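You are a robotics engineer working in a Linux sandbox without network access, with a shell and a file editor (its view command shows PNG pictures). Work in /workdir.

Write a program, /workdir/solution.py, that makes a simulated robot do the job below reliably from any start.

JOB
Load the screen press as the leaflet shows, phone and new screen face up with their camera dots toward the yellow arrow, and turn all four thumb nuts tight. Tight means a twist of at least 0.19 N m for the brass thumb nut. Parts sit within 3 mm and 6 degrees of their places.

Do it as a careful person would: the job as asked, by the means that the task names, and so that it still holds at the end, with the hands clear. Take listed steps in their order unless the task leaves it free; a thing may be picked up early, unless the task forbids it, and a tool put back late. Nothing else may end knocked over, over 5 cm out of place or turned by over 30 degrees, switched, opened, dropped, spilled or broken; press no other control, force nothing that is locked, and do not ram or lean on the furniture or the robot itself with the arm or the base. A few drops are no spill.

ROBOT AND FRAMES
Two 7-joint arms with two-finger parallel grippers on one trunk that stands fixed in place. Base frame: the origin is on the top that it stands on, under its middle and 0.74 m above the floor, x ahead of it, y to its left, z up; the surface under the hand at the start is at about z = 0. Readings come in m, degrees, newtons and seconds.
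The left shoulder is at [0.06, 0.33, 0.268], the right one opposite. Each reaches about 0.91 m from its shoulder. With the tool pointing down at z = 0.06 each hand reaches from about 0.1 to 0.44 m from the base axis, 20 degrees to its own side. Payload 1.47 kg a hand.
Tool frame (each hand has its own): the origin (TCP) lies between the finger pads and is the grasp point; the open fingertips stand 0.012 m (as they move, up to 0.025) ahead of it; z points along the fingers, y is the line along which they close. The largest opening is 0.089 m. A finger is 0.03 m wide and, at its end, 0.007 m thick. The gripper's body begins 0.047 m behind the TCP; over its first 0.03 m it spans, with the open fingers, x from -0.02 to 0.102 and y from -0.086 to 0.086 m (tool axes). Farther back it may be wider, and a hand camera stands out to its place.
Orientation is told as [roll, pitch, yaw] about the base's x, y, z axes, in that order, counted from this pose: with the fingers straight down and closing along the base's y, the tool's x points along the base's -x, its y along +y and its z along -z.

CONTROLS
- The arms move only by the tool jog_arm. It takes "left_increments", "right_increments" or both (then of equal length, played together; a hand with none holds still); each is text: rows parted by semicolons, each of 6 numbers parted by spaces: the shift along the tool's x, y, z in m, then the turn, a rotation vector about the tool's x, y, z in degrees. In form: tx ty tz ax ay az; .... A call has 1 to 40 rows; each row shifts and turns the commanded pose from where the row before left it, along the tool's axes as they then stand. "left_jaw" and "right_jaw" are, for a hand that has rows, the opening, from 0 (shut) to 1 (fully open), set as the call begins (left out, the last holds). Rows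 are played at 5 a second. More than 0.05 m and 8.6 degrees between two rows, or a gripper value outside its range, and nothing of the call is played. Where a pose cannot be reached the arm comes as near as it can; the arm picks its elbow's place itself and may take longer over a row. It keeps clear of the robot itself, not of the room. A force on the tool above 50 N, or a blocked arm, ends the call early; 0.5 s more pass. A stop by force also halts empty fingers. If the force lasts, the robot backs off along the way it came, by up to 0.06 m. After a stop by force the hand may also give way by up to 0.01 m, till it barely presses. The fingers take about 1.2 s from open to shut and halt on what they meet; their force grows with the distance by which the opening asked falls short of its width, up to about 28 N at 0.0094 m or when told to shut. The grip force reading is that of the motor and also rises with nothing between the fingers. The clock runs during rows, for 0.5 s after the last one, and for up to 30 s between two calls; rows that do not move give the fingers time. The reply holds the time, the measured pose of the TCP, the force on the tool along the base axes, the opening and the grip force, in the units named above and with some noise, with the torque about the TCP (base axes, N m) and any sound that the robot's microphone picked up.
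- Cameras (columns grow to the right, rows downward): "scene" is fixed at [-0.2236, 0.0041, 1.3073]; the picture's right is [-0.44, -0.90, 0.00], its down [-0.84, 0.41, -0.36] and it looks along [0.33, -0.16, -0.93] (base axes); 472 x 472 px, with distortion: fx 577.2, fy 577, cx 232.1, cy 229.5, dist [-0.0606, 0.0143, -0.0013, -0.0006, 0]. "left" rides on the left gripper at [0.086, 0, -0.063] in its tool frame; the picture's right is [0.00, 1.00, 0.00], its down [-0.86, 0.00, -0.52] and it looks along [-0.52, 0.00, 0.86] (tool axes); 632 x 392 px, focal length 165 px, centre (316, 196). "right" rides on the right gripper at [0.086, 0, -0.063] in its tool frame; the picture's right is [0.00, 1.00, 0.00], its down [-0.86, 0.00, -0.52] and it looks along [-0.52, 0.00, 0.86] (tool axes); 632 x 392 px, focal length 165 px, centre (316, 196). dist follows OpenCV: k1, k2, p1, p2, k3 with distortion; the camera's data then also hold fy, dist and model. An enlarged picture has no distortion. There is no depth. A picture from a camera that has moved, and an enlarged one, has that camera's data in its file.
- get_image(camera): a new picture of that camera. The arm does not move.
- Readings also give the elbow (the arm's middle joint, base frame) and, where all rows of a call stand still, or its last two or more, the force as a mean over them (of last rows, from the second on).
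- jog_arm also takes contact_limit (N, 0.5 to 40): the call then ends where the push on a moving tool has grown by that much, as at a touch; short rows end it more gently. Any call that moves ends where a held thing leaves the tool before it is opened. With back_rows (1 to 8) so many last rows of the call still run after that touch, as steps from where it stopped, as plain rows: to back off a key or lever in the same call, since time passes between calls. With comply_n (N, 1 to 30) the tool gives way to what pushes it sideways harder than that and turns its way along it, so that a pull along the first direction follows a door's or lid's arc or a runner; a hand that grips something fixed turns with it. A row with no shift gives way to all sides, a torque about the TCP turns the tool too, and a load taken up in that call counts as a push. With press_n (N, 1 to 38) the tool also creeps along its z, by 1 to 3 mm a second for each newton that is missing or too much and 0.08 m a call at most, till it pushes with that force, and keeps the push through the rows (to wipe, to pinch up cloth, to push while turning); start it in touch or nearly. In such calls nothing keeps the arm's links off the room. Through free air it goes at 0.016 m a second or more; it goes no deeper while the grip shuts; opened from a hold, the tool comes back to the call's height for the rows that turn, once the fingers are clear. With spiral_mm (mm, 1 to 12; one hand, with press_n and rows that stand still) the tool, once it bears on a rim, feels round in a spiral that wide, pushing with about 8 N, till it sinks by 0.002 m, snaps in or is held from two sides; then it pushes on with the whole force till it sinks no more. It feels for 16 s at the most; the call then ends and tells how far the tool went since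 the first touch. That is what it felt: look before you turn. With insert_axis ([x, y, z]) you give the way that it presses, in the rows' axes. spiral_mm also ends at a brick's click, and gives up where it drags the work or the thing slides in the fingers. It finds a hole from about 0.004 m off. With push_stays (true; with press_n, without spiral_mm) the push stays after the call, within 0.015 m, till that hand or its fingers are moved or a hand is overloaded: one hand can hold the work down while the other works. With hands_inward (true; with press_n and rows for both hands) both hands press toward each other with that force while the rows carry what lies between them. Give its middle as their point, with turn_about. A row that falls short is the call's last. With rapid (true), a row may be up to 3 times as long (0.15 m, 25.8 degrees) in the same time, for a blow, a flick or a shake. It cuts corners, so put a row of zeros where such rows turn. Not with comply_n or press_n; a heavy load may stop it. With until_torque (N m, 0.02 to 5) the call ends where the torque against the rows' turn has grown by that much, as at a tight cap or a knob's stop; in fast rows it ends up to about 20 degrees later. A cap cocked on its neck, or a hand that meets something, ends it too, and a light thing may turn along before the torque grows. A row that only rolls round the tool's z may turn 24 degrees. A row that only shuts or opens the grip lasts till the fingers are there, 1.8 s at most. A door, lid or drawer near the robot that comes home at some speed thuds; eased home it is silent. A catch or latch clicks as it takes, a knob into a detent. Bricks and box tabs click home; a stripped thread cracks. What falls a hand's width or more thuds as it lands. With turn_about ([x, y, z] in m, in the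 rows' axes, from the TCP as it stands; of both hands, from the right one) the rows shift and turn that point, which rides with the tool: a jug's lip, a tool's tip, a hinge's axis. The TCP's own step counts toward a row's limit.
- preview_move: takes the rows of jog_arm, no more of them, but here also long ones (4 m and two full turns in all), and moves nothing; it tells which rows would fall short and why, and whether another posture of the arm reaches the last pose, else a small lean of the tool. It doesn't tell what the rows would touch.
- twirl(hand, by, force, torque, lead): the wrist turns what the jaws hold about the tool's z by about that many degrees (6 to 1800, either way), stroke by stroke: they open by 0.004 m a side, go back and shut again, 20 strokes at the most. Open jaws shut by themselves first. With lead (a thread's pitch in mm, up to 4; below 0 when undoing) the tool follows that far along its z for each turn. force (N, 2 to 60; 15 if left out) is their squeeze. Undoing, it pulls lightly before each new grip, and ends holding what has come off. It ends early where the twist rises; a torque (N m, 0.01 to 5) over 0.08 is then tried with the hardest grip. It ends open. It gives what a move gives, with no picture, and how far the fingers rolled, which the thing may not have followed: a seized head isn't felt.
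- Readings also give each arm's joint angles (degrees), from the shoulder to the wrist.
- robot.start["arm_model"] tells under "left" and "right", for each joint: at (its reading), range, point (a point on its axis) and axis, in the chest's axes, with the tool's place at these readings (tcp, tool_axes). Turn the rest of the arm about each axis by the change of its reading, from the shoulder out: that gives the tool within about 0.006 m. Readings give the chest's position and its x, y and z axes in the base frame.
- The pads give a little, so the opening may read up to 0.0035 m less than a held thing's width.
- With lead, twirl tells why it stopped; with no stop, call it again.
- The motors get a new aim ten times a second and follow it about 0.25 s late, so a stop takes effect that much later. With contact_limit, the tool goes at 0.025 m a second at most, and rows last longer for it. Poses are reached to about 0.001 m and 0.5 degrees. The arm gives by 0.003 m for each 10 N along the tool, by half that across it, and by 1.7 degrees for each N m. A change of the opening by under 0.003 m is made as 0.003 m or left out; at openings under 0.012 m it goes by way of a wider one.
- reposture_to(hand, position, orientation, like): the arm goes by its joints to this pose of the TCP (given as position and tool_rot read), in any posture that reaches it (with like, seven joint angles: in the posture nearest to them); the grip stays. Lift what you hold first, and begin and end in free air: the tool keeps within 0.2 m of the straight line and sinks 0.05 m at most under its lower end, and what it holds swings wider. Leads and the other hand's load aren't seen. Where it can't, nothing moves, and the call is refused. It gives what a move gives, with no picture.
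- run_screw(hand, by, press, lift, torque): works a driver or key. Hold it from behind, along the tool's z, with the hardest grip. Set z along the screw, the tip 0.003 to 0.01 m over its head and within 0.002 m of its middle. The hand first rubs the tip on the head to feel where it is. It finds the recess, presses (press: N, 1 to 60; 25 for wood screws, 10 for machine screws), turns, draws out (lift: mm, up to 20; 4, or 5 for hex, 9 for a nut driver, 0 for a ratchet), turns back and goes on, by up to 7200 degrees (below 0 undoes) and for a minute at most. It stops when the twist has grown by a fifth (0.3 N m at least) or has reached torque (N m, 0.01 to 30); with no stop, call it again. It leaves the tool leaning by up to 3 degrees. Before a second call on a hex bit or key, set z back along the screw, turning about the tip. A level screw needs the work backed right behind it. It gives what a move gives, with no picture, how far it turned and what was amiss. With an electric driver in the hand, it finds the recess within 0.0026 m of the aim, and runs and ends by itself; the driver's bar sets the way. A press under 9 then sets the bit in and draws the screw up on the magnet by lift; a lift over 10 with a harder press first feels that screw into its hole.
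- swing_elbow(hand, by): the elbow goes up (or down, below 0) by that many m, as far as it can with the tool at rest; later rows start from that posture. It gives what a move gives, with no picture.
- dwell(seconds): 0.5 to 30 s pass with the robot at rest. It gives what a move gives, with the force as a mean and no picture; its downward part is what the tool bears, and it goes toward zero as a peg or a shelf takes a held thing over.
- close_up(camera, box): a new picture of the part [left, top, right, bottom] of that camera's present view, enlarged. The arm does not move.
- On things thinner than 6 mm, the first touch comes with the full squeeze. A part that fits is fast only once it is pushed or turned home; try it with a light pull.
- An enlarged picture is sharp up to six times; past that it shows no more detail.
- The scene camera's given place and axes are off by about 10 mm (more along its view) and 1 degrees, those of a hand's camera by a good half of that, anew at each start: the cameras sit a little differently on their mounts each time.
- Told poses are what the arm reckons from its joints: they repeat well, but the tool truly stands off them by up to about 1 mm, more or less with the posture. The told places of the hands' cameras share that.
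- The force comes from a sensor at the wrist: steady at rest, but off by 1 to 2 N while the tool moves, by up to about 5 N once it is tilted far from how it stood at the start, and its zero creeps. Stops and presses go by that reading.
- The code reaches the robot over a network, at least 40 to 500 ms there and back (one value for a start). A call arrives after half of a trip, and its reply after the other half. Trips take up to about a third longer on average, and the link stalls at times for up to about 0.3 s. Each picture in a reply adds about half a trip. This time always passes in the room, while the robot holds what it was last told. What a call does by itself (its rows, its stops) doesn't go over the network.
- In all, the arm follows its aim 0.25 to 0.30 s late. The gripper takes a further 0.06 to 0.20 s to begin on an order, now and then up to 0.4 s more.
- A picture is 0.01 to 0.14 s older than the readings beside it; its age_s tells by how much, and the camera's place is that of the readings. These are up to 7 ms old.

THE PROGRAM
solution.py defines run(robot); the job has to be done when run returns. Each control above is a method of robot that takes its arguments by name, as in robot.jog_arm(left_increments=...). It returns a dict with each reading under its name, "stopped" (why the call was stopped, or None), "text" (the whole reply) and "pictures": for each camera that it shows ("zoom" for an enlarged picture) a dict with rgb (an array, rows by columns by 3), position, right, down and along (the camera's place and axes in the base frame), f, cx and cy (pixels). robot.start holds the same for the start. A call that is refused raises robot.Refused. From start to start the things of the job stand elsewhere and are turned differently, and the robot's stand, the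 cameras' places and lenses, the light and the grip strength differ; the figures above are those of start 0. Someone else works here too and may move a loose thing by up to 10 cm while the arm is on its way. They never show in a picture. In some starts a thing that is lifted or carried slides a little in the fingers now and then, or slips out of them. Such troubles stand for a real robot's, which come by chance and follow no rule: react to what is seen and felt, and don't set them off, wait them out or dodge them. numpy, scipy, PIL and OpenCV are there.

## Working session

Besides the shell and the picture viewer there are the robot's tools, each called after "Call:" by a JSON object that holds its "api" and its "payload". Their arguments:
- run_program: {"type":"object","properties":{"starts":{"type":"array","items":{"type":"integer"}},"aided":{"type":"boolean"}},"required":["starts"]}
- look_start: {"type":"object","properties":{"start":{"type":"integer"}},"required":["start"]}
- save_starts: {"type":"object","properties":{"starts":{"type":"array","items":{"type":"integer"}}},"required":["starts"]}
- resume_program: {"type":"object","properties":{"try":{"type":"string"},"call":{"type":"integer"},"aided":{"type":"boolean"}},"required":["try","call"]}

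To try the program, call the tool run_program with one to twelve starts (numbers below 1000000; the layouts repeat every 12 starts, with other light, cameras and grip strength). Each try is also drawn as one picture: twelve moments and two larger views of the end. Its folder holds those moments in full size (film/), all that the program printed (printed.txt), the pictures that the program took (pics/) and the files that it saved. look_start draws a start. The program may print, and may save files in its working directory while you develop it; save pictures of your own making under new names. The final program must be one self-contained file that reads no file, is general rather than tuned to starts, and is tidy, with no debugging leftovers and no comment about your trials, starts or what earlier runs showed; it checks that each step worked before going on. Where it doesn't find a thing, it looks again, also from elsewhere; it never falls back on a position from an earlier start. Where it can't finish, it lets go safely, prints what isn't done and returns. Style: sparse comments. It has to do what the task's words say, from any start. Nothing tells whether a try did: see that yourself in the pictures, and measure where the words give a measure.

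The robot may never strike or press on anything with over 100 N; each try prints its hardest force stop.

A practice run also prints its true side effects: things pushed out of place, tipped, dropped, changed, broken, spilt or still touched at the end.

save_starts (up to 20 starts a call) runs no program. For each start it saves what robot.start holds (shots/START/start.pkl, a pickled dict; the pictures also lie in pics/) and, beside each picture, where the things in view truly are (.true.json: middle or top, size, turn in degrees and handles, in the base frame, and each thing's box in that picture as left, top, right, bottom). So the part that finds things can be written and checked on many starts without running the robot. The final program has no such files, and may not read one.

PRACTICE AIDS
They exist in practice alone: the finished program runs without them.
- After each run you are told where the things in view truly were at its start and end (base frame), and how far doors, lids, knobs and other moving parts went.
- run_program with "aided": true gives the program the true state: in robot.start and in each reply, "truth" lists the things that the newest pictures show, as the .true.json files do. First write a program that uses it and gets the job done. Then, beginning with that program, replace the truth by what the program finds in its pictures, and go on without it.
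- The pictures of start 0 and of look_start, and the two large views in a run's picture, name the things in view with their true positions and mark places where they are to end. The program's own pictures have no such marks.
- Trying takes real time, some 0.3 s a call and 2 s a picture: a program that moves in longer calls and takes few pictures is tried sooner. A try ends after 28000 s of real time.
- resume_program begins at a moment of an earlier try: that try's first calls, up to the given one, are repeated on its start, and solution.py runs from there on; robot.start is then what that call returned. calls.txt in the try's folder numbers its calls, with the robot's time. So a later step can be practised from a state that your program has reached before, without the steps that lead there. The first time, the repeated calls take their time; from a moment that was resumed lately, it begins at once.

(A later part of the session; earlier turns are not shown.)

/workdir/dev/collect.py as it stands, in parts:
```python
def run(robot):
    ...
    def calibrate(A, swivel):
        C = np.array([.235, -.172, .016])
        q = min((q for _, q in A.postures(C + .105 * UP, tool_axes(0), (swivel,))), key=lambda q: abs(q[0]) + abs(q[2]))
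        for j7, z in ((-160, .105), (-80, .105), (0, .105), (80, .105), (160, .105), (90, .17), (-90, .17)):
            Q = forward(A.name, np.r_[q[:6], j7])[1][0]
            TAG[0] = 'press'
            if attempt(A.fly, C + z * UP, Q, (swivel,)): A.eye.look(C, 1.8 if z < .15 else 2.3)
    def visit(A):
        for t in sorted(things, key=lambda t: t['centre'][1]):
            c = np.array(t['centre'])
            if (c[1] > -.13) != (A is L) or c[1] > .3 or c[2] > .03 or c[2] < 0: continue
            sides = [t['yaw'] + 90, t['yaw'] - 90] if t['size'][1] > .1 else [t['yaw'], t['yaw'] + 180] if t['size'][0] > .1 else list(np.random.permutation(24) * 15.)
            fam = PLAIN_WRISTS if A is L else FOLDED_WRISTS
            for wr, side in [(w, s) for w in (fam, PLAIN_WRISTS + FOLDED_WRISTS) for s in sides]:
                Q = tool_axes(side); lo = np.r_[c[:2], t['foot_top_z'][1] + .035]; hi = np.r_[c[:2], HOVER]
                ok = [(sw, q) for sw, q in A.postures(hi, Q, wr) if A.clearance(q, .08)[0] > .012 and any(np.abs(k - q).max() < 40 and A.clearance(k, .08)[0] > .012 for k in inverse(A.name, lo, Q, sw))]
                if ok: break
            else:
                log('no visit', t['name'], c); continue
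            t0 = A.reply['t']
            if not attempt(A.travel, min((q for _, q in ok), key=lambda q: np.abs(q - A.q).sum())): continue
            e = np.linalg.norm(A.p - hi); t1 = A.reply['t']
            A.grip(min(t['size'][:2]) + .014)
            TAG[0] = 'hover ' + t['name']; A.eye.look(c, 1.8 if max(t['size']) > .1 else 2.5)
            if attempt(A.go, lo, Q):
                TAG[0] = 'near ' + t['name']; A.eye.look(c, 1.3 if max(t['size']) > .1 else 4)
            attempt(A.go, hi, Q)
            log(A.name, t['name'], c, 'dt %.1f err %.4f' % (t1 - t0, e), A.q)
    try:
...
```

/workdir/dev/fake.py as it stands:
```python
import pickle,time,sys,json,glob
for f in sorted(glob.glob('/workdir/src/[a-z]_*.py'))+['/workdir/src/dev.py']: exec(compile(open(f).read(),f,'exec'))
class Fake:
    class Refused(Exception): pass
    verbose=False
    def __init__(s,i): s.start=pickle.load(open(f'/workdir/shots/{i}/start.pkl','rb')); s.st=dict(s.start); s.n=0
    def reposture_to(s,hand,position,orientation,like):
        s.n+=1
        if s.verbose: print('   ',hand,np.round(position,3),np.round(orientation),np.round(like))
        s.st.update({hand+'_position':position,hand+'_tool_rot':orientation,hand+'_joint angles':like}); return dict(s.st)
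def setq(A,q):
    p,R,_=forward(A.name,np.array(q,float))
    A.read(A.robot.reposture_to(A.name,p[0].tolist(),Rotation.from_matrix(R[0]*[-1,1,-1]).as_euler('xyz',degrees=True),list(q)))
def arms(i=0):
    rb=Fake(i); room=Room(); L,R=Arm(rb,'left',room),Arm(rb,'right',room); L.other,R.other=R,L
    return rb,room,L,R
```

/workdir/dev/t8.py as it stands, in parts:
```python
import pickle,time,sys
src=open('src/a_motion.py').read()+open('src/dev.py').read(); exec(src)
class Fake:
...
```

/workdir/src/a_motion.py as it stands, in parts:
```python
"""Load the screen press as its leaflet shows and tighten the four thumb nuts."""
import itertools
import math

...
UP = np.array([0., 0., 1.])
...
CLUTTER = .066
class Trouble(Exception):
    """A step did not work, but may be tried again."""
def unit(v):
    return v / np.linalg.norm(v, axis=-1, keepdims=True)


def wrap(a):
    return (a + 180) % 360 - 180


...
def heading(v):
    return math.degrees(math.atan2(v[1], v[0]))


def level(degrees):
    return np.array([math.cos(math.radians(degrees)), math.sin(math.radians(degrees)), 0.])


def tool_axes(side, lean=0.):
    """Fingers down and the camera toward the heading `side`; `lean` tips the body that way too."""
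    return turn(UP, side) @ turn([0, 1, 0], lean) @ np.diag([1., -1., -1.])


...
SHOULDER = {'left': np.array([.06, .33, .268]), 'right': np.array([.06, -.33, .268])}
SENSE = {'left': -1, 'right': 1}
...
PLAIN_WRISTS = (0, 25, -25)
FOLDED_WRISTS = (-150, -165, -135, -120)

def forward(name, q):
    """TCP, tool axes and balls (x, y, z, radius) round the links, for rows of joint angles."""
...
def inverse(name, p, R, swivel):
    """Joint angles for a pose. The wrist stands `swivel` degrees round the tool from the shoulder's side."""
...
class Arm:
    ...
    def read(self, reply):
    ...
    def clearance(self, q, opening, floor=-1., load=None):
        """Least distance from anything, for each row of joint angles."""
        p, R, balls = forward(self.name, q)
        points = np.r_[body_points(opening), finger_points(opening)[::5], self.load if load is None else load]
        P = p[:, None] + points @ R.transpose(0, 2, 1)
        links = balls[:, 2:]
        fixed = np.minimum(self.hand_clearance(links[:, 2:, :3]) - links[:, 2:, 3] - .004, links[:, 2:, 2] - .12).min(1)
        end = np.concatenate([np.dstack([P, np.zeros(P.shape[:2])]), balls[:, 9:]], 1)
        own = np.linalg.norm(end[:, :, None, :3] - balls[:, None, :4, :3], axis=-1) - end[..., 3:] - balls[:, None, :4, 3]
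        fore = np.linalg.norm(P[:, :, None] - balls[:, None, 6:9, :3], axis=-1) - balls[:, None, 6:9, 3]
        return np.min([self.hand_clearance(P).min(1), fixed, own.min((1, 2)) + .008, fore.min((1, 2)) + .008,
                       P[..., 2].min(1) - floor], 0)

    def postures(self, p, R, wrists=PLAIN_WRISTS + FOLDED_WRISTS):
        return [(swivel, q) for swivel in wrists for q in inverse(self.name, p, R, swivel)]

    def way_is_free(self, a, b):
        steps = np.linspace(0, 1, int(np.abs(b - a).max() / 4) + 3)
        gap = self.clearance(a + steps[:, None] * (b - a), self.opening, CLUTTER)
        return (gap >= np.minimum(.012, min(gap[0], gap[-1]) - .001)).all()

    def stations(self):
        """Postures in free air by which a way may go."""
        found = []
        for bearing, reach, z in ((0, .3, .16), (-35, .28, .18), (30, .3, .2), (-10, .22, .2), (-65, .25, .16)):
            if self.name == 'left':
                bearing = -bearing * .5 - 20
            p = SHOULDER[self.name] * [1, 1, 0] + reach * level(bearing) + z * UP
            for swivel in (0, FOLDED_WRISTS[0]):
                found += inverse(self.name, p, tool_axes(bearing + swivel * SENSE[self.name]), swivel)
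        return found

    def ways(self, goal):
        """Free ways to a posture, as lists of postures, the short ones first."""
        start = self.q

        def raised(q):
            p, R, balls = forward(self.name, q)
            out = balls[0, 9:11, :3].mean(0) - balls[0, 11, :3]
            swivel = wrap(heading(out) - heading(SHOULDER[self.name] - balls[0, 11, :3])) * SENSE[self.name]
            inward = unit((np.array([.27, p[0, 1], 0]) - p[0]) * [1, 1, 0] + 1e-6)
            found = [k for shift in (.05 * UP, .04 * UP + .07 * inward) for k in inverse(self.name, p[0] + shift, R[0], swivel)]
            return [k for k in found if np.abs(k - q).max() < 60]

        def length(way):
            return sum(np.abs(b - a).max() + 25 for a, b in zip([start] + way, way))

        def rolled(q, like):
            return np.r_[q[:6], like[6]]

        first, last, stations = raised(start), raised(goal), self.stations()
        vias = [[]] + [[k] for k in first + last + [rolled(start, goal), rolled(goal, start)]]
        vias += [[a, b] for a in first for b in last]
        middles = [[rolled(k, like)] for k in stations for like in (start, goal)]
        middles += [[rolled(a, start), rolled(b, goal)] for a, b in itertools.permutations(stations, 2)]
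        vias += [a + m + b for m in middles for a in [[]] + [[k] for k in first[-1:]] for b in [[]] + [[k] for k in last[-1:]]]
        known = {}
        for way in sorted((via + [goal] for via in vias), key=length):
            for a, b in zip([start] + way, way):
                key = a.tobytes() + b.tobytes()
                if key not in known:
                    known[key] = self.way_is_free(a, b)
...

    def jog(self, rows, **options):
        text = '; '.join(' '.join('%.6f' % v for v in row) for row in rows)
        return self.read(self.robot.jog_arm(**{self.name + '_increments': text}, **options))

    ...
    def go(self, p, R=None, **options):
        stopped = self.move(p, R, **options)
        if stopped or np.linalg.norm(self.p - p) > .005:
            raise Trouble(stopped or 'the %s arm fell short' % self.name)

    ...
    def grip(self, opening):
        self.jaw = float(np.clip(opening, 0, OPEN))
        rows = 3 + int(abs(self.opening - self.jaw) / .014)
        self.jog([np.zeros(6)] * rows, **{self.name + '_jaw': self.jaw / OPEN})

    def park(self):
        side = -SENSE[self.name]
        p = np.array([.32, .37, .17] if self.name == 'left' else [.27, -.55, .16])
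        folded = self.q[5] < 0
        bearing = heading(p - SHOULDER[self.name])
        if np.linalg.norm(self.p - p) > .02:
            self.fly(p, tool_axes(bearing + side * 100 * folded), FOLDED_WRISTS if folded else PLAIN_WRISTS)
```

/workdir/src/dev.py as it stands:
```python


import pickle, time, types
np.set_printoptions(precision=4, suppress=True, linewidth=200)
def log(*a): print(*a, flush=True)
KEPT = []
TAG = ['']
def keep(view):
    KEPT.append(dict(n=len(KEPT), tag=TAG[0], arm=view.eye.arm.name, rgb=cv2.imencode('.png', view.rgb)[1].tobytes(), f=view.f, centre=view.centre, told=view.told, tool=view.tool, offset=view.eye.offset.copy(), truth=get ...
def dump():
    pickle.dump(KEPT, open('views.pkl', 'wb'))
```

```bash
cd /workdir; python3 - <<'E'
s=open('src/a_motion.py').read()
a=s.index("    def stations(self):"); b=s.index("    def jog(self, rows")
new='''    def stations(self):
        """Postures in free air by which a way may go."""
        found = []
        for bearing, reach, z in ((0, .3, .16), (-35, .28, .18), (30, .3, .2), (-10, .22, .2), (-65, .25, .16)):
            if self.name == 'left':
                bearing = -bearing * .5 - 20
            p = SHOULDER[self.name] * [1, 1, 0] + reach * level(bearing) + z * UP
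            for swivel in (0, 25, -25, 150, -150):
                found += inverse(self.name, p, tool_axes(bearing + 180 + swivel * SENSE[self.name]), swivel)
        return found

    def swivel(self, q):
        balls = forward(self.name, q)[2][0, :, :3]
        wrist, neck = balls[9:11].mean(0), balls[11]
        return wrap(heading(wrist - neck) - heading(SHOULDER[self.name] - neck)) * SENSE[self.name]

    def raised(self, q):
        """Like postures, with the hand higher or farther out in the open."""
        (p,), (R,), _ = forward(self.name, q)
        inward = unit((np.array([.27, p[1], 0]) - p) * [1, 1, 0] + 1e-6)
        return [k for shift in (.05 * UP, .04 * UP + .07 * inward, .07 * inward)
                for k in inverse(self.name, p + shift, R, self.swivel(q)) if np.abs(k - q).max() < 60]

    def way(self, goals, barred):
        """The shortest free way to one of these postures, as a list of postures."""
        start, first = self.q, goals[0]
        middle = self.stations() + [start, first]
        nodes = [start] + goals + self.raised(start) + [k for q in goals[:4] for k in self.raised(q)]
        nodes += [np.r_[q[:6], like[6]] for q in middle for like in (start, first)] + [(a + b) / 2 for a, b in barred]
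        nodes = np.array(nodes)
        steps = np.abs(nodes[:, None] - nodes).max(-1) + 25
        to_go = np.where(np.isin(range(len(nodes)), range(1, len(goals) + 1)), 0, steps[:, 1:len(goals) + 1].min(1))
        usable = self.clearance(nodes, self.opening, CLUTTER) > .008
        usable[:len(goals) + 1] = True
        queue, reached = [(0, 0, [0])], set()
        while queue:
            _, length, path = heapq.heappop(queue)
            here = path[-1]
            if here in reached:
                continue
            if here:
                edge = nodes[path[-2:]]
                if any(np.abs(edge - bar).max() < 3 for bar in barred) or not self.way_is_free(*edge):
                    continue
                if here <= len(goals):
                    return nodes[path[1:]]
            reached.add(here)
            for k in np.flatnonzero(usable):
                heapq.heappush(queue, (length + steps[here, k] + to_go[k], length + steps[here, k], path + [k]))
        raise Trouble('the %s arm finds no way' % self.name)

    def travel(self, goals):
        """Go through free air to one of these postures."""
        goals, barred = sorted(goals, key=lambda q: np.abs(q - self.q).max()), []
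        while len(barred) < 8:
            if np.abs(goals[0] - self.q).max() < .2:
                return
            for q in self.way(goals, barred):
                (p,), (R,), _ = forward(self.name, q)
                angles = Rotation.from_matrix(R * [-1, 1, -1]).as_euler('xyz', degrees=True)
                try:
                    reply = self.read(self.robot.reposture_to(hand=self.name, position=p.tolist(),
                                                              orientation=angles.tolist(), like=q.tolist()))
                except self.robot.Refused as why:
                    log('refused', self.name, self.q, q.round(), why)  #DEV
                    barred.append(np.array([self.q, q]))
                    break
                if np.abs(q - self.q).max() > 20: log('other posture', self.name, q.round(), self.q)  #DEV
                if reply['stopped']:
                    raise Trouble(reply['stopped'])
            else:
                return
        raise Trouble('the %s arm is refused its way' % self.name)

    def fly(self, p, R, wrists=WRISTS):
        """Go to a pose in free air."""
        found = self.postures(p, R, wrists)
        if not found:
            raise Trouble('out of reach for the %s arm' % self.name)
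        self.travel(found)

'''
s=s[:a]+new+s[b:]
a=s.index("    def postures(self"); b=s.index("    def way_is_free")
s=s[:a]+'''    def postures(self, p, R, wrists=WRISTS, opening=None):
        """The postures for a pose that stand clear."""
        found = [q for swivel in wrists for q in inverse(self.name, np.asarray(p, float), R, swivel)]
        gaps = self.clearance(np.array(found), opening or self.opening) if found else []
        return [q for q, gap in zip(found, gaps) if gap > .006]

'''+s[b:]
s=s.replace("FOLDED_WRISTS = (-150, -165, -135, -120)","FOLDED_WRISTS = (-150, -165, -143, -135, -120, 150, 165, 135)\nWRISTS = PLAIN_WRISTS + FOLDED_WRISTS")
s=s.replace("import itertools\n","import heapq\nimport itertools\n")
s=s.replace("own.min((1, 2)) + .008, fore.min((1, 2)) + .008","own.min((1, 2)) + .01, fore.min((1, 2)) + .01")
a=s.index("    def park(self)")
s=s[:a]+'''    def park(self):
        p = np.array([.32, .37, .17] if self.name == 'left' else [.27, -.55, .16])
        if np.linalg.norm(self.p - p) > .02:
            self.travel([q for side in range(0, 360, 45) for q in self.postures(p, tool_axes(side), (0, -150, 150))])
'''
open('src/a_motion.py','w').write(s)
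s=open('dev/collect.py').read()
s=s.replace("min((q for _, q in A.postures(C + .105 * UP, tool_axes(0), (swivel,))), key=lambda q: abs(q[0]) + abs(q[2]))","min(A.postures(C + .105 * UP, tool_axes(0), (swivel,)), key=lambda q: abs(q[0]) + abs(q[2]))")
s=s.replace("ok = [(sw, q) for sw, q in A.postures(hi, Q, wr) if A.clearance(q, .08)[0] > .012 and any(np.abs(k - q).max() < 40 and A.clearance(k, .08)[0] > .012 for k in inverse(A.name, lo, Q, sw))]","w = min(t['size'][:2]) + .014; ok = [q for q in A.postures(hi, Q, wr, w) if any(np.abs(k - q).max() < 40 for k in A.postures(lo, Q, [A.swivel(q)], w))]")
s=s.replace("min((q for _, q in ok), key=lambda q: np.abs(q - A.q).sum())","ok")
s=s.replace("t0 = A.reply['t']\n","t0 = A.reply['t']\n            if A.opening > w + .003: A.grip(w)\n").replace("fam = PLAIN_WRISTS if A is L else FOLDED_WRISTS","fam = PLAIN_WRISTS if A is L else FOLDED_WRISTS[:5]")
s=s.replace("log(A.name, t['name'], c, 'dt %.1f err %.4f' % (t1 - t0, e), A.q)","if t1 - t0 > 9 or e > .002: log(A.name, t['name'], c, 'dt %.1f err %.4f' % (t1 - t0, e), A.q)")
s=s.replace("FOLDED_WRISTS)\n        calibrate(R","FOLDED_WRISTS[:5])\n        calibrate(R")
open('dev/collect.py','w').write(s)
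E
cat > dev/t11.py <<'E'
exec(open('dev/fake.py').read())
rb,room,L,R=arms(1); R.park(); 
rng=np.random.default_rng(0)
L.park()
room.leaflet=(np.array([.45,-.15,0]),0,.22)
for A,lo,hi in ((R,(0,-.64),(.54,-.1)),(L,(0,-.2),(.45,.26))):
    n=0;f=0;T=[];N=[]
    while n<60:
        p=np.r_[rng.uniform(lo,hi),.125]; A.opening=.04; Q=tool_axes(rng.uniform(0,360)); P=A.postures(p,Q)
        if not P: continue
        n+=1; t=time.time(); k=rb.n; sw=A.swivel(P[rng.integers(len(P))])
        try: A.fly(p,Q,[sw])
        except Trouble as e: f+=1; print(e,A.q.round(),A.p,p,sw)
        T.append(time.time()-t); N.append(rb.n-k)
    print(A.name,f,np.percentile(T,[50,90,100]),np.bincount(N)); A.park()
E
python3 dev/t11.py
```

```text
the right arm finds no way [-59. -30.  57. 151.  32.  51.  -4.] [ 0.3939 -0.3464  0.125 ] [ 0.0015 -0.177   0.125 ] 165.0
the right arm finds no way [-140.   -9.   72.  138. -168.  -45.  -59.] [ 0.1815 -0.5588  0.125 ] [ 0.1245 -0.6119  0.125 ] -120.0
the right arm finds no way [-164.   -9.   79.  137. -167.  -45. -124.] [ 0.1072 -0.591   0.125 ] [ 0.3629 -0.5323  0.125 ] -150.00000000000003
the right arm finds no way [  19.   23.  -34.  110. -164.  -52.   74.] [ 0.4441 -0.3808  0.125 ] [ 0.4987 -0.4963  0.125 ] -25.00000000000003
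the right arm finds no way [ 78. -72. -85. 114. 109. -87. -66.] [ 0.3318 -0.6247  0.125 ] [ 0.5017 -0.6043  0.125 ] -25.00000000000003
the right arm finds no way [-146.   44.  141.  165.  -32.   56.   91.] [ 0.3165 -0.3408  0.125 ] [ 0.1557 -0.417   0.125 ] -143.0
the right arm finds no way [ 149.  -42. -102.  116.  133.  -63.  160.] [ 0.4041 -0.1752  0.125 ] [ 0.3618 -0.2541  0.125 ] 24.99999999999997
the right arm finds no way [-127.   26.   91.  134.  -33.   52. -156.] [ 0.392  -0.5926  0.125 ] [ 0.4136 -0.1457  0.125 ] -119.99999999999994
the right arm finds no way [-127.   26.   91.  134.  -33.   52. -156.] [ 0.392  -0.5926  0.125 ] [ 0.038  -0.1708  0.125 ] -150.0
right 9 [0.0302 0.3623 0.6155] [ 9 34 14  3]
the left arm finds no way [   8.   41.   79.  118.  133.  -63. -114.] [ 0.2185 -0.0056  0.125 ] [0.0391 0.1259 0.125 ] 135.0
the left arm finds no way [ 13.  38.  81. 122. 135. -60. 133.] [ 0.163 -0.008  0.125] [ 0.1831 -0.1999  0.125 ] 25.0
the left arm finds no way [-136.  -26.  148.  105. -164.  -54.  -22.] [0.4418 0.1881 0.125 ] [0.4409 0.248  0.125 ] -135.0
the left arm finds no way [-73.  25.  96. 137. -33.  51. -34.] [0.4425 0.185  0.125 ] [ 0.2842 -0.0361  0.125 ] 165.00000000000006
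the left arm finds no way [-170.  -63. -107.   78.  121.  -81.  -39.] [ 0.4215 -0.0217  0.125 ] [ 0.4026 -0.1778  0.125 ] -25.0
the left arm finds no way [-170.  -63. -107.   78.  121.  -81.  -39.] [ 0.4215 -0.0217  0.125 ] [0.2863 0.1629 0.125 ] -119.99999999999994
the left arm finds no way [-170.  -63. -107.   78.  121.  -81.  -39.] [ 0.4215 -0.0217  0.125 ] [ 0.0977 -0.1654  0.125 ] 25.00000000000003
the left arm finds no way [-170.  -63. -107.   78.  121.  -81.  -39.] [ 0.4215 -0.0217  0.125 ] [ 0.0863 -0.169   0.125 ] -25.0
the left arm finds no way [-170.  -63. -107.   78.  121.  -81.  -39.] [ 0.4215 -0.0217  0.125 ] [ 0.1793 -0.0647  0.125 ] 165.0
left 9 [0.0299 0.388  0.6949] [ 9 39  9  3]Traceback (most recent call last):
  File "/workdir/dev/t11.py", line 15, in <module>
    print(A.name,f,np.percentile(T,[50,90,100]),np.bincount(N)); A.park()
                                                                 ~~~~~~^^
  File "/workdir/src/a_motion.py", line 340, in park
    self.travel([q for side in range(0, 360, 45) for q in self.postures(p, tool_axes(side), (0, -150, 150))])
    ~~~~~~~~~~~^^^^^^^^^^^^^^^^^^^^^^^^^^^^^^^^^^^^^^^^^^^^^^^^^^^^^^^^^^^^^^^^^^^^^^^^^^^^^^^^^^^^^^^^^^^^^^
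  File "/workdir/src/a_motion.py", line 284, in travel
    for q in self.way(goals, barred):
             ~~~~~~~~^^^^^^^^^^^^^^^
  File "/workdir/src/a_motion.py", line 276, in way
    raise Trouble('the %s arm finds no way' % self.name)
Trouble: the left arm finds no way
```

```bash
cd /workdir; python3 - <<'E'
s=open('src/a_motion.py').read()
a=s.index("    def stations(self):"); b=s.index("    def swivel(self")
s=s[:a]+'''    def stations(self, count):
        """Postures in free air by which a way may go."""
        found, rng = [], np.random.default_rng(count)
        while len(found) < count:
            bearing, swivel = rng.uniform(-70, 45) * SENSE[self.name], rng.choice(WRISTS)
            p = SHOULDER[self.name] * [1, 1, 0] + rng.uniform(.2, .36) * level(bearing) + rng.uniform(.15, .3) * UP
            found += inverse(self.name, p, tool_axes(bearing + 180 + swivel * SENSE[self.name]), swivel)
        return found

'''+s[b:]
a=s.index("    def raised(self"); b=s.index("    def way(self")
s=s[:a]+'''    def raised(self, q):
        """Like postures, with the hand higher or farther out in the open."""
        (p,), (R,), _ = forward(self.name, q)
        inward = SHOULDER[self.name] * [1, .8, 0] + [.24, 0, .2] - p
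        return [k for shift in (.05 * UP, .11 * UP, .07 * unit(inward) + .02 * UP, .6 * inward)
                for k in inverse(self.name, p + shift, R, self.swivel(q)) if np.abs(k - q).max() < 90]

'''+s[b:]
s=s.replace("def way(self, goals, barred):","def way(self, goals, barred, stations=12):").replace("middle = self.stations() + [start, first]","middle = self.stations(stations) + [start, first]")
s=s.replace("""        raise Trouble('the %s arm finds no way' % self.name)
""","""        if stations < 100:
            return self.way(goals, barred, stations * 3)
        raise Trouble('the %s arm finds no way' % self.name)
""")
open('src/a_motion.py','w').write(s)
E
sed -i 's/n<60/n<150/' dev/t11.py; python3 dev/t11.py
```

```text
Still running in the background as job /tmp/bash_jobs.1000/e48a4ad74754 (pid 1945).
```

```bash
kill -- -$(cat /tmp/bash_jobs.1000/e48a4ad74754/pid); cat /tmp/bash_jobs.1000/e48a4ad74754/stdout; cd /workdir; sed -i 's/n<150/n<40/' dev/t11.py; timeout 200 python3 -u dev/t11.py
```

```text
(no output)
```

```bash
cd /workdir; sed -i 's/tool_axes(bearing + 180 + swivel/tool_axes(bearing + swivel/' src/a_motion.py; sed -i 's/n<40/n<100/' dev/t11.py; timeout 300 python3 -u dev/t11.py
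```

```text
right 0 [0.0302 0.3956 0.9204] [ 0 58 33  8  1]
left 0 [0.0399 0.5228 1.7933] [ 0 52 35 12  0  1]
```

```bash
cd /workdir; cat src/a_motion.py src/b_camera.py src/dev.py dev/collect.py > solution.py
```

```text
(no output)
```

Call:
{"api": "run_program", "payload": {"starts": [12,13,14,15,16,17], "aided": true}}

```text
start 12: the program ran to its end; ended at 254 s after 159 calls; force stops 0; side effects: none; picture: runs/012_start12/film.png
truly, at the start (base frame, m): blue bed mat middle [0.158, -0.048, 0.015], turned -97.0 degrees; purple phone body middle [0.169, 0.041, 0.017], turned -97.0 degrees; new glass screen middle [0.204, -0.288, 0.014], turned -88.0 degrees; yellow cushion pad middle [0.207, -0.378, 0.015], turned -88.0 degrees; silver pressure plate middle [0.209, -0.468, 0.017], turned -88.0 degrees; red stop peg middle [0.144, 0.192, 0.016], turned 143.0 degrees; white spacer sleeve middle [0.41, 0.131, 0.012], turned -44.0 degrees; red stop peg middle [0.35, 0.111, 0.016], turned 143.0 degrees; white spacer sleeve middle [0.367, -0.12, 0.012], turned -63.0 degrees; red stop peg middle [0.41, 0.028, 0.016], turned -141.0 degrees; white spacer sleeve middle [0.397, -0.194, 0.012], turned 171.0 degrees; white spacer sleeve middle [0.284, 0.131, 0.012], turned 174.0 degrees; green cross bar middle [0.311, -0.332, 0.017], turned -90.0 degrees; green cross bar middle [0.353, -0.332, 0.017], turned -90.0 degrees; orange job token middle [0.187, 0.144, 0.016], turned -82.0 degrees; brass thumb nut middle [0.171, -0.568, 0.007], turned -131.0 degrees
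truly, at the end (base frame, m): blue bed mat middle [0.158, -0.048, 0.015], turned -97.0 degrees; purple phone body middle [0.169, 0.041, 0.017], turned -97.0 degrees; new glass screen middle [0.204, -0.288, 0.014], turned -88.0 degrees; yellow cushion pad middle [0.207, -0.378, 0.015], turned -88.0 degrees; silver pressure plate middle [0.209, -0.468, 0.017], turned -88.0 degrees; red stop peg middle [0.144, 0.192, 0.016], turned 143.0 degrees; white spacer sleeve middle [0.41, 0.131, 0.012], turned -44.0 degrees; red stop peg middle [0.35, 0.111, 0.016], turned 143.0 degrees; white spacer sleeve middle [0.367, -0.12, 0.012], turned -63.0 degrees; red stop peg middle [0.41, 0.028, 0.016], turned -141.0 degrees; white spacer sleeve middle [0.397, -0.194, 0.012], turned 171.0 degrees; white spacer sleeve middle [0.284, 0.131, 0.012], turned 174.0 degrees; green cross bar middle [0.311, -0.332, 0.017], turned -90.0 degrees; green cross bar middle [0.353, -0.332, 0.017], turned -90.0 degrees; orange job token middle [0.187, 0.144, 0.016], turned -82.0 degrees; brass thumb nut middle [0.171, -0.568, 0.007], turned -131.0 degrees
refused left [ 68.4  13.8   2.6 106.8  -0.6  59.2  90.3] [ 71.  14.   0. 107.  -0.  59. -90.] it found no way there; nothing moved
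refused left [ 67.2  13.9   3.9 106.7  -1.   59.5   0.7] [ 71.  14.   0. 107.  -0.  59. -90.] it found no way there; nothing moved
refused left [ 68.2  13.9   2.7 106.6  -0.7  59.5 -44.8] [ 71.  14.   0. 107.  -0.  59. -90.] it found no way there; nothing moved
refused left [ 68.2  13.9   2.7 106.6  -0.7  59.5 -44.8] [ 69.  14.   1. 107.  -0.  59. -67.] it found no way there; nothing moved
refused left [ 68.2  13.9   2.7 106.6  -0.7  59.5 -44.8] [ 69.  14.   2. 107.  -1.  59. -56.] it found no way there; nothing moved
refused left [ 68.2  13.9   2.7 106.6  -0.7  59.5 -44.8] [ 69.  14.   2. 107.  -1.  59. -50.] it found no way there; nothing moved
refused left [ 67.7  11.5   3.2 101.4  -0.6  67.  -44.8] [ 71.  14.   0. 107.  -0.  59. -90.] it found no way there; nothing moved
refused left [ 67.7  11.5   3.2 101.4  -0.6  67.  -44.8] [ 69.  14.   1. 107.  -0.  59. -67.] it found no way there; nothing moved
trouble (array([[-0.9443, -0.3292, -0.    ],
       [-0.3292,  0.9443,  0.    ],
       [ 0.    ,  0.    , -1.    ]]),) the left arm is refused its way
no visit red stop peg [ 0.068 -0.218  0.016]
left white spacer sleeve [ 0.367 -0.12   0.012] dt 114.5 err 0.0007 [  54.3   20.5    1.4  108.    -0.5   51.5 -124.3]

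start 13: the program ran to its end; ended at 216 s after 160 calls; force stops 0; side effects: none; picture: runs/012_start13/film.png
truly, at the start (base frame, m): blue bed mat middle [0.18, -0.038, 0.015], turned -77.0 degrees; purple phone body middle [0.16, 0.05, 0.017], turned -77.0 degrees; new glass screen middle [0.191, -0.292, 0.014], turned -89.0 degrees; yellow cushion pad middle [0.192, -0.382, 0.015], turned -89.0 degrees; silver pressure plate middle [0.193, -0.472, 0.017], turned -89.0 degrees; red stop peg middle [0.287, 0.178, 0.016], turned 96.0 degrees; white spacer sleeve middle [0.399, 0.088, 0.012], turned 40.0 degrees; red stop peg middle [0.367, -0.127, 0.016], turned -165.0 degrees; white spacer sleeve middle [0.231, 0.165, 0.012], turned 122.0 degrees; red stop peg middle [0.304, 0.118, 0.016], turned 75.0 degrees; white spacer sleeve middle [0.334, 0.153, 0.012], turned -42.0 degrees; red stop peg middle [0.409, -0.086, 0.016], turned 143.0 degrees; white spacer sleeve middle [0.387, -0.187, 0.012], turned -34.0 degrees; green cross bar middle [0.298, -0.343, 0.017], turned -91.0 degrees; green cross bar middle [0.34, -0.343, 0.017], turned -91.0 degrees; orange job token middle [0.146, 0.139, 0.016], turned -92.0 degrees
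truly, at the end (base frame, m): blue bed mat middle [0.18, -0.038, 0.015], turned -77.0 degrees; purple phone body middle [0.16, 0.05, 0.017], turned -77.0 degrees; new glass screen middle [0.191, -0.292, 0.014], turned -89.0 degrees; yellow cushion pad middle [0.192, -0.382, 0.015], turned -89.0 degrees; silver pressure plate middle [0.193, -0.472, 0.017], turned -89.0 degrees; red stop peg middle [0.287, 0.178, 0.016], turned 96.0 degrees; white spacer sleeve middle [0.399, 0.088, 0.012], turned 40.0 degrees; red stop peg middle [0.367, -0.127, 0.016], turned -165.0 degrees; white spacer sleeve middle [0.231, 0.165, 0.012], turned 122.0 degrees; red stop peg middle [0.304, 0.118, 0.016], turned 75.0 degrees; white spacer sleeve middle [0.334, 0.153, 0.012], turned -42.0 degrees; red stop peg middle [0.409, -0.086, 0.016], turned 143.0 degrees; white spacer sleeve middle [0.387, -0.187, 0.012], turned -34.0 degrees; green cross bar middle [0.298, -0.343, 0.017], turned -91.0 degrees; green cross bar middle [0.34, -0.343, 0.017], turned -91.0 degrees; orange job token middle [0.146, 0.139, 0.016], turned -92.0 degrees
refused left [ 69.4  14.    1.4 106.4  -0.3  59.6  90. ] [ 71.  14.   0. 107.  -0.  59. -90.] it found no way there; nothing moved
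refused left [ 67.6  13.9   3.4 106.5  -1.1  59.7   0.5] [ 71.  14.   0. 107.  -0.  59. -90.] it found no way there; nothing moved
refused left [ 67.3  13.8   3.8 106.7  -1.2  59.4 -44.5] [ 71.  14.   0. 107.  -0.  59. -90.] it found no way there; nothing moved
refused left [ 67.3  13.8   3.8 106.7  -1.2  59.4 -44.5] [ 69.  14.   2. 107.  -1.  59. -67.] it found no way there; nothing moved
refused left [ 67.3  13.8   3.8 106.7  -1.2  59.4 -44.5] [ 68.  14.   3. 107.  -1.  59. -56.] it found no way there; nothing moved
refused left [ 67.3  13.8   3.8 106.7  -1.2  59.4 -44.5] [ 68.  14.   3. 107.  -1.  59. -50.] it found no way there; nothing moved
refused left [ 67.3  13.8   3.8 106.7  -1.2  59.4 -44.5] [ 67.  14.   4. 107.  -1.  59. -90.] it found no way there; nothing moved
refused left [ 67.3  13.8   3.8 106.7  -1.2  59.4 -43.9] [ 71.  14.   0. 107.  -0.  59. -90.] it found no way there; nothing moved
trouble (array([[-0.9443, -0.3292, -0.    ],
       [-0.3292,  0.9443,  0.    ],
       [ 0.    ,  0.    , -1.    ]]),) the left arm is refused its way
left red stop peg [ 0.367 -0.127  0.016] dt 92.9 err 0.0011 [ 53.2  21.5   3.4 106.3  -1.7  52.1 -92.6]

start 14: the program ran to its end; ended at 222 s after 165 calls; force stops 0; side effects: none; picture: runs/012_start14/film.png
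truly, at the start (base frame, m): blue bed mat middle [0.192, -0.042, 0.015], turned -90.0 degrees; purple phone body middle [0.192, 0.048, 0.017], turned -90.0 degrees; new glass screen middle [0.196, -0.318, 0.014], turned -91.0 degrees; yellow cushion pad middle [0.194, -0.408, 0.015], turned -91.0 degrees; silver pressure plate middle [0.192, -0.498, 0.017], turned -91.0 degrees; white spacer sleeve middle [0.197, 0.182, 0.012], turned -122.0 degrees; white spacer sleeve middle [0.143, 0.258, 0.012], turned -56.0 degrees; red stop peg middle [0.437, 0.121, 0.016], turned 4.0 degrees; white spacer sleeve middle [0.406, 0.068, 0.012], turned 43.0 degrees; white spacer sleeve middle [0.375, -0.219, 0.012], turned -68.0 degrees; green cross bar middle [0.31, -0.321, 0.017], turned -94.0 degrees; green cross bar middle [0.351, -0.324, 0.017], turned -94.0 degrees; orange job token middle [0.082, 0.068, 0.016], turned -107.0 degrees; brass thumb nut middle [0.437, -0.381, 0.007], turned 83.0 degrees; brass thumb nut middle [-0.013, -0.218, 0.007], turned -101.0 degrees; brass thumb nut middle [0.323, -0.437, 0.012], turned 121.0 degrees
truly, at the end (base frame, m): blue bed mat middle [0.192, -0.042, 0.015], turned -90.0 degrees; purple phone body middle [0.192, 0.048, 0.017], turned -90.0 degrees; new glass screen middle [0.196, -0.318, 0.014], turned -91.0 degrees; yellow cushion pad middle [0.194, -0.408, 0.015], turned -91.0 degrees; silver pressure plate middle [0.192, -0.498, 0.017], turned -91.0 degrees; white spacer sleeve middle [0.197, 0.182, 0.012], turned -122.0 degrees; red stop peg middle [0.437, 0.121, 0.016], turned 4.0 degrees; white spacer sleeve middle [0.406, 0.068, 0.012], turned 43.0 degrees; white spacer sleeve middle [0.375, -0.219, 0.012],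 turned -68.0 degrees; green cross bar middle [0.31, -0.321, 0.017], turned -94.0 degrees; green cross bar middle [0.351, -0.324, 0.017], turned -94.0 degrees; orange job token middle [0.082, 0.068, 0.016], turned -107.0 degrees; brass thumb nut middle [0.437, -0.381, 0.007], turned 83.0 degrees; brass thumb nut middle [-0.013, -0.218, 0.007], turned -101.0 degrees; brass thumb nut middle [0.323, -0.437, 0.012], turned 121.0 degrees; brass thumb nut middle [0.126, -0.576, 0.007], turned -119.0 degrees
59.7 -44.4] [ 71.  14.   0. 107.  -0.  59. -90.] it found no way there; nothing moved
refused left [ 67.4  14.    3.6 106.4  -0.9  59.7 -44.4] [ 69.  14.   2. 107.  -0.  60. -67.] it found no way there; nothing moved
refused left [ 67.4  14.    3.6 106.4  -0.9  59.7 -44.4] [ 68.  14.   3. 106.  -1.  60. -56.] it found no way there; nothing moved
refused left [ 67.4  14.    3.6 106.4  -0.9  59.7 -44.4] [ 68.  14.   3. 106.  -1.  60. -50.] it found no way there; nothing moved
refused left [ 67.4  14.    3.6 106.4  -0.9  59.7 -44.4] [ 67.  14.   4. 106.  -1.  60. -90.] it found no way there; nothing moved
refused left [ 67.5  14.    3.5 106.4  -0.8  59.7 -43.8] [ 71.  14.   0. 107.  -0.  59. -90.] it found no way there; nothing moved
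trouble (array([[-0.9443, -0.3292, -0.    ],
       [-0.3292,  0.9443,  0.    ],
       [ 0.    ,  0.    , -1.    ]]),) the left arm is refused its way
no visit brass thumb nut [ 0.437 -0.381  0.007]
refused right [ -63.2  -39.9   66.8  116.6 -143.8  -83.2   63.2] [  83.  -33.   25.  163. -162.  -49.   63.] it found no way there; nothing moved
refused right [   8.9  -37.8   46.6  140.  -151.9  -66.8   62. ] [  83.  -33.   25.  163. -162.  -49.   63.] it found no way there; nothing moved
refused right [  46.2  -35.8   35.7  151.6 -156.7  -58.2   61.9] [  83.  -33.   25.  163. -162.  -49.   63.] it found no way there; nothing moved
refused right [  61.6  -35.9   32.3  157.5 -157.5  -54.5   59.6] [  83.  -33.   25.  163. -162.  -49.   63.] it found no way there; nothing moved
refused right [  61.5  -36.    32.3  157.6 -157.4  -54.5   59.6] [  83.  -33.   25.  163. -162.  -49.   63.] it found no way there; nothing moved
refused right [  61.5  -35.9   32.3  157.5 -157.4  -54.5   59.6] [  83.  -33.   25.  163. -162.  -49.   63.] it found no way there; nothing moved
refused right [  61.5  -35.9   32.3  157.5 -157.4  -54.5   59.6] [  83.  -33.   25.  163. -162.  -49.   63.] it found no way there; nothing moved
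refused right [  61.5  -35.9   32.3  157.6 -157.4  -54.5   59.6] [  83.  -33.   25.  163. -162.  -49.   63.] it found no way there; nothing moved
trouble () the right arm is refused its way
right red stop peg [ 0.08  -0.149  0.016] dt 13.0 err 0.0009 [161.4 -41.1 -54.2 157.2 140.7 -56.8 -10.7]
left red stop peg [ 0.097 -0.047  0.016] dt 139.3 err 0.0006 [ 80.5  -8.5   3.8 144.6   1.1  43.8   8.7]
no visit orange job token [0.082 0.068 0.016]
no visit red stop peg [0.437 0.121 0.016]
no visit white spacer sleeve [0.143 0.258 0.012]

start 15: the program ran to its end; ended at 225 s after 154 calls; force stops 0; side effects: none; picture: runs/012_start15/film.png
truly, at the start (base frame, m): blue bed mat middle [0.149, -0.043, 0.015], turned -99.0 degrees; purple phone body middle [0.164, 0.046, 0.017], turned -99.0 degrees; new glass screen middle [0.185, -0.285, 0.014], turned -90.0 degrees; yellow cushion pad middle [0.185, -0.375, 0.015], turned -90.0 degrees; silver pressure plate middle [0.186, -0.465, 0.017], turned -90.0 degrees; red stop peg middle [0.397, -0.095, 0.016], turned -47.0 degrees; white spacer sleeve middle [0.436, 0.146, 0.012], turned 135.0 degrees; red stop peg middle [0.401, -0.257, 0.016], turned 118.0 degrees; white spacer sleeve middle [0.271, -0.058, 0.012], turned -147.0 degrees; red stop peg middle [0.415, 0.008, 0.016], turned -9.0 degrees; white spacer sleeve middle [0.314, 0.219, 0.012], turned 121.0 degrees; red stop peg middle [0.402, 0.06, 0.016], turned -92.0 degrees; white spacer sleeve middle [0.4, -0.148, 0.012], turned -17.0 degrees; green cross bar middle [0.296, -0.334, 0.017], turned -86.0 degrees; green cross bar middle [0.337, -0.331, 0.017], turned -86.0 degrees; orange job token middle [0.343, 0.159, 0.016],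 turned -80.0 degrees
truly, at the end (base frame, m): blue bed mat middle [0.149, -0.043, 0.015], turned -99.0 degrees; purple phone body middle [0.164, 0.046, 0.017], turned -99.0 degrees; new glass screen middle [0.185, -0.285, 0.014], turned -90.0 degrees; yellow cushion pad middle [0.185, -0.375, 0.015], turned -90.0 degrees; silver pressure plate middle [0.186, -0.465, 0.017], turned -90.0 degrees; red stop peg middle [0.397, -0.095, 0.016], turned -47.0 degrees; white spacer sleeve middle [0.436, 0.146, 0.012], turned 135.0 degrees; red stop peg middle [0.401, -0.257, 0.016], turned 118.0 degrees; white spacer sleeve middle [0.271, -0.058, 0.012], turned -147.0 degrees; red stop peg middle [0.415, 0.008, 0.016], turned -9.0 degrees; white spacer sleeve middle [0.314, 0.219, 0.012], turned 121.0 degrees; red stop peg middle [0.402, 0.06, 0.016], turned -92.0 degrees; white spacer sleeve middle [0.4, -0.148, 0.012], turned -17.0 degrees; green cross bar middle [0.296, -0.334, 0.017], turned -86.0 degrees; green cross bar middle [0.337, -0.331, 0.017], turned -86.0 degrees; orange job token middle [0.343, 0.159, 0.016], turned -80.0 degrees
refused left [ 67.7  13.8   3.4 106.8  -1.1  59.3  90.4] [ 71.  14.   0. 107.  -0.  59. -90.] it found no way there; nothing moved
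refused left [ 65.9  13.8   5.4 106.8  -1.5  59.3   0.7] [ 71.  14.   0. 107.  -0.  59. -90.] it found no way there; nothing moved
refused left [ 67.4  13.9   3.6 106.7  -0.9  59.3 -44.4] [ 71.  14.   0. 107.  -0.  59. -90.] it found no way there; nothing moved
refused left [ 67.4  13.9   3.6 106.7  -0.9  59.3 -44.4] [ 69.  14.   2. 107.  -0.  59. -67.] it found no way there; nothing moved
refused left [ 67.4  13.9   3.6 106.7  -0.9  59.3 -44.4] [ 68.  14.   3. 107.  -1.  59. -56.] it found no way there; nothing moved
refused left [ 67.4  13.9   3.6 106.7  -0.9  59.3 -44.4] [ 68.  14.   3. 107.  -1.  59. -50.] it found no way there; nothing moved
refused left [ 67.4  13.9   3.6 106.7  -0.9  59.3 -44.4] [ 67.  14.   4. 107.  -1.  59. -90.] it found no way there; nothing moved
refused left [ 67.4  13.8   3.6 106.8  -0.8  59.2 -44.1] [ 71.  14.   0. 107.  -0.  59. -90.] it found no way there; nothing moved
trouble (array([[-0.9443, -0.3292, -0.    ],
       [-0.3292,  0.9443,  0.    ],
       [ 0.    ,  0.    , -1.    ]]),) the left arm is refused its way
other posture right [  20.  -34.  -25.  163.  162.  -49. -170.] [  42.1  -43.   -37.6  165.   149.7  -55.4 -148.8]
left red stop peg [ 0.397 -0.095  0.016] dt 105.9 err 0.0005 [-75.9 -36.5 118.2 106.7  37.1  59.8 147.4]
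no visit white spacer sleeve [0.436 0.146 0.012]

start 16: the program ran to its end; ended at 267 s after 157 calls; force stops 0; side effects: none; picture: runs/012_start16/film.png
truly, at the start (base frame, m): blue bed mat middle [0.192, -0.042, 0.015], turned -90.0 degrees; purple phone body middle [0.192, 0.048, 0.017], turned -90.0 degrees; new glass screen middle [0.195, -0.319, 0.014], turned -88.0 degrees; yellow cushion pad middle [0.198, -0.409, 0.015], turned -88.0 degrees; silver pressure plate middle [0.201, -0.498, 0.017], turned -88.0 degrees; red stop peg middle [0.355, -0.1, 0.016], turned 157.0 degrees; white spacer sleeve middle [0.001, -0.093, 0.012], turned 72.0 degrees; red stop peg middle [0.453, 0.07, 0.016], turned 65.0 degrees; white spacer sleeve middle [0.4, 0.111, 0.012], turned 138.0 degrees; red stop peg middle [0.377, -0.147, 0.016], turned -130.0 degrees; white spacer sleeve middle [0.23, 0.201, 0.012], turned -171.0 degrees; red stop peg middle [0.193, 0.211, 0.016], turned -45.0 degrees; white spacer sleeve middle [0.408, -0.127, 0.012], turned -102.0 degrees; green cross bar middle [0.32, -0.329, 0.017], turned -84.0 degrees; green cross bar middle [0.362, -0.324, 0.017], turned -84.0 degrees; orange job token middle [0.14, 0.151, 0.016], turned -80.0 degrees
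truly, at the end (base frame, m): blue bed mat middle [0.192, -0.042, 0.015], turned -90.0 degrees; purple phone body middle [0.192, 0.048, 0.017], turned -90.0 degrees; new glass screen middle [0.195, -0.319, 0.014], turned -88.0 degrees; yellow cushion pad middle [0.198, -0.409, 0.015], turned -88.0 degrees; silver pressure plate middle [0.201, -0.498, 0.017], turned -88.0 degrees; white spacer sleeve middle [0.001, -0.093, 0.012], turned 72.0 degrees; red stop peg middle [0.453, 0.07, 0.016], turned 65.0 degrees; white spacer sleeve middle [0.42, 0.183, 0.012], turned 138.0 degrees; red stop peg middle [0.377, -0.147, 0.016], turned -130.0 degrees; white spacer sleeve middle [0.23, 0.201, 0.012], turned -171.0 degrees; red stop peg middle [0.193, 0.211, 0.016], turned -45.0 degrees; white spacer sleeve middle [0.408, -0.127, 0.012], turned -102.0 degrees; green cross bar middle [0.32, -0.329, 0.017], turned -84.0 degrees; green cross bar middle [0.362, -0.324, 0.017], turned -84.0 degrees; orange job token middle [0.14, 0.151, 0.016], turned -80.0 degrees; brass thumb nut middle [0.437, -0.572, 0.007], turned 56.0 degrees
refused left [ 69.   14.1   2.  106.3  -0.8  59.8  90.4] [ 71.  14.   0. 107.  -0.  59. -90.] it found no way there; nothing moved
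refused left [ 65.9  14.    5.4 106.4  -1.7  59.7   1. ] [ 71.  14.   0. 107.  -0.  59. -90.] it found no way there; nothing moved
refused left [ 67.3  13.9   3.9 106.6  -1.3  59.5 -44.3] [ 71.  14.   0. 107.  -0.  59. -90.] it found no way there; nothing moved
refused left [ 67.3  13.9   3.9 106.6  -1.3  59.5 -44.3] [ 69.  14.   2. 107.  -1.  59. -67.] it found no way there; nothing moved
refused left [ 67.3  13.9   3.9 106.6  -1.3  59.5 -44.3] [ 68.  14.   3. 107.  -1.  59. -56.] it found no way there; nothing moved
refused left [ 67.3  13.9   3.9 106.6  -1.3  59.5 -44.3] [ 68.  14.   3. 107.  -1.  59. -50.] it found no way there; nothing moved
refused left [ 67.3  13.9   3.9 106.6  -1.3  59.5 -44.3] [ 67.  14.   4. 107.  -1.  60. -90.] it found no way there; nothing moved
refused left [ 67.3  13.9   3.8 106.6  -1.3  59.5 -43.5] [ 71.  14.   0. 107.  -0.  59. -90.] it found no way there; nothing moved
trouble (array([[-0.9443, -0.3292, -0.    ],
       [-0.3292,  0.9443,  0.    ],
       [ 0.    ,  0.    , -1.    ]]),) the left arm is refused its way
left white spacer sleeve [ 0.408 -0.127  0.012] dt 120.8 err 0.0002 [  7.1  41.2  57.9  97.4 -38.6  63.9 -88.6]
no visit red stop peg [0.453 0.07  0.016]

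start 17: the program ran to its end; ended at 232 s after 157 calls; force stops 0; side effects: none; picture: runs/012_start17/film.png
truly, at the start (base frame, m): blue bed mat middle [0.194, -0.057, 0.015], turned -88.0 degrees; purple phone body middle [0.191, 0.033, 0.017], turned -88.0 degrees; new glass screen middle [0.192, -0.302, 0.014], turned -90.0 degrees; yellow cushion pad middle [0.192, -0.392, 0.015], turned -90.0 degrees; silver pressure plate middle [0.192, -0.482, 0.017], turned -90.0 degrees; white spacer sleeve middle [0.391, -0.243, 0.012], turned 28.0 degrees; red stop peg middle [0.369, -0.142, 0.016], turned 75.0 degrees; white spacer sleeve middle [0.088, 0.098, 0.012], turned 96.0 degrees; red stop peg middle [0.355, -0.211, 0.016], turned -55.0 degrees; white spacer sleeve middle [0.339, 0.095, 0.017], turned 125.0 degrees; red stop peg middle [0.306, -0.078, 0.016], turned 171.0 degrees; white spacer sleeve middle [0.41, -0.29, 0.012], turned -179.0 degrees; green cross bar middle [0.311, -0.332, 0.017], turned -90.0 degrees; green cross bar middle [0.353, -0.332, 0.017], turned -90.0 degrees; orange job token middle [0.29, 0.165, 0.016], turned -98.0 degrees; brass thumb nut middle [0.079, -0.216, 0.007], turned 161.0 degrees
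truly, at the end (base frame, m): blue bed mat middle [0.194, -0.057, 0.015], turned -88.0 degrees; purple phone body middle [0.191, 0.033, 0.017], turned -88.0 degrees; new glass screen middle [0.192, -0.302, 0.014], turned -90.0 degrees; yellow cushion pad middle [0.192, -0.392, 0.015], turned -90.0 degrees; silver pressure plate middle [0.192, -0.482, 0.017], turned -90.0 degrees; white spacer sleeve middle [0.391, -0.243, 0.012], turned 28.0 degrees; red stop peg middle [0.369, -0.142, 0.016], turned 75.0 degrees; white spacer sleeve middle [0.088, 0.098, 0.012], turned 96.0 degrees; red stop peg middle [0.355, -0.211, 0.016], turned -55.0 degrees; white spacer sleeve middle [0.339, 0.095, 0.017], turned 125.0 degrees; red stop peg middle [0.306, -0.078, 0.016], turned 171.0 degrees; white spacer sleeve middle [0.41, -0.29, 0.012], turned -179.0 degrees; green cross bar middle [0.311, -0.332, 0.017], turned -90.0 degrees; green cross bar middle [0.353, -0.332, 0.017], turned -90.0 degrees; orange job token middle [0.29, 0.165, 0.016], turned -98.0 degrees; brass thumb nut middle [0.079, -0.216, 0.007], turned 161.0 degrees
refused left [ 68.4  13.7   2.6 106.9  -0.7  59.2  90.7] [ 71.  14.   0. 107.  -0.  59. -90.] it found no way there; nothing moved
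refused left [ 67.1  13.9   3.9 106.6  -1.1  59.5   0.8] [ 71.  14.   0. 107.  -0.  59. -90.] it found no way there; nothing moved
refused left [ 67.4  13.9   3.6 106.7  -0.9  59.4 -44.3] [ 71.  14.   0. 107.  -0.  59. -90.] it found no way there; nothing moved
refused left [ 67.4  13.9   3.6 106.7  -0.9  59.4 -44.3] [ 69.  14.   2. 107.  -0.  59. -67.] it found no way there; nothing moved
refused left [ 67.4  13.9   3.6 106.7  -0.9  59.4 -44.3] [ 68.  14.   3. 107.  -1.  59. -56.] it found no way there; nothing moved
refused left [ 67.4  13.9   3.6 106.7  -0.9  59.4 -44.3] [ 68.  14.   3. 107.  -1.  59. -50.] it found no way there; nothing moved
refused left [ 67.4  13.9   3.6 106.7  -0.9  59.4 -44.3] [ 67.  14.   4. 107.  -1.  59. -90.] it found no way there; nothing moved
refused left [ 67.5  13.9   3.5 106.7  -0.9  59.4 -43.8] [ 71.  14.   0. 107.  -0.  59. -90.] it found no way there; nothing moved
trouble (array([[-0.9443, -0.3292, -0.    ],
       [-0.3292,  0.9443,  0.    ],
       [ 0.    ,  0.    , -1.    ]]),) the left arm is refused its way
no visit brass thumb nut [ 0.079 -0.216  0.007]
left red stop peg [ 0.306 -0.078  0.016] dt 141.5 err 0.0006 [ 58.7   8.9   0.3 124.3  -0.3  46.8  29.2]
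```

```bash
cd /workdir; ls runs/012_start14/film; python3 -c "
from PIL import Image
im=Image.open('runs/012_start14/film.png'); print(im.size)"; grep -n "" runs/012_start14/calls.txt | sed -n 60,75p
```

```text
00_0s.png
01_21s.png
02_34s.png
03_53s.png
04_67s.png
05_86s.png
06_100s.png
07_119s.png
08_139s.png
09_171s.png
10_193s.png
11_222s.png
(1280, 1000)
60:60 92.3 s reposture_to
61:61 94.2 s jog_arm
62:62 94.3 s close_up
63:63 95.7 s jog_arm
64:64 95.8 s close_up
65:65 97.2 s jog_arm
66:66 100.0 s jog_arm
67:67 102.7 s reposture_to
68:68 103.9 s jog_arm
69:69 103.9 s close_up
70:70 105.3 s jog_arm
71:71 105.4 s close_up
72:72 106.8 s jog_arm
73:73 108.0 s reposture_to
74:74 109.2 s jog_arm
75:75 109.3 s close_up
```

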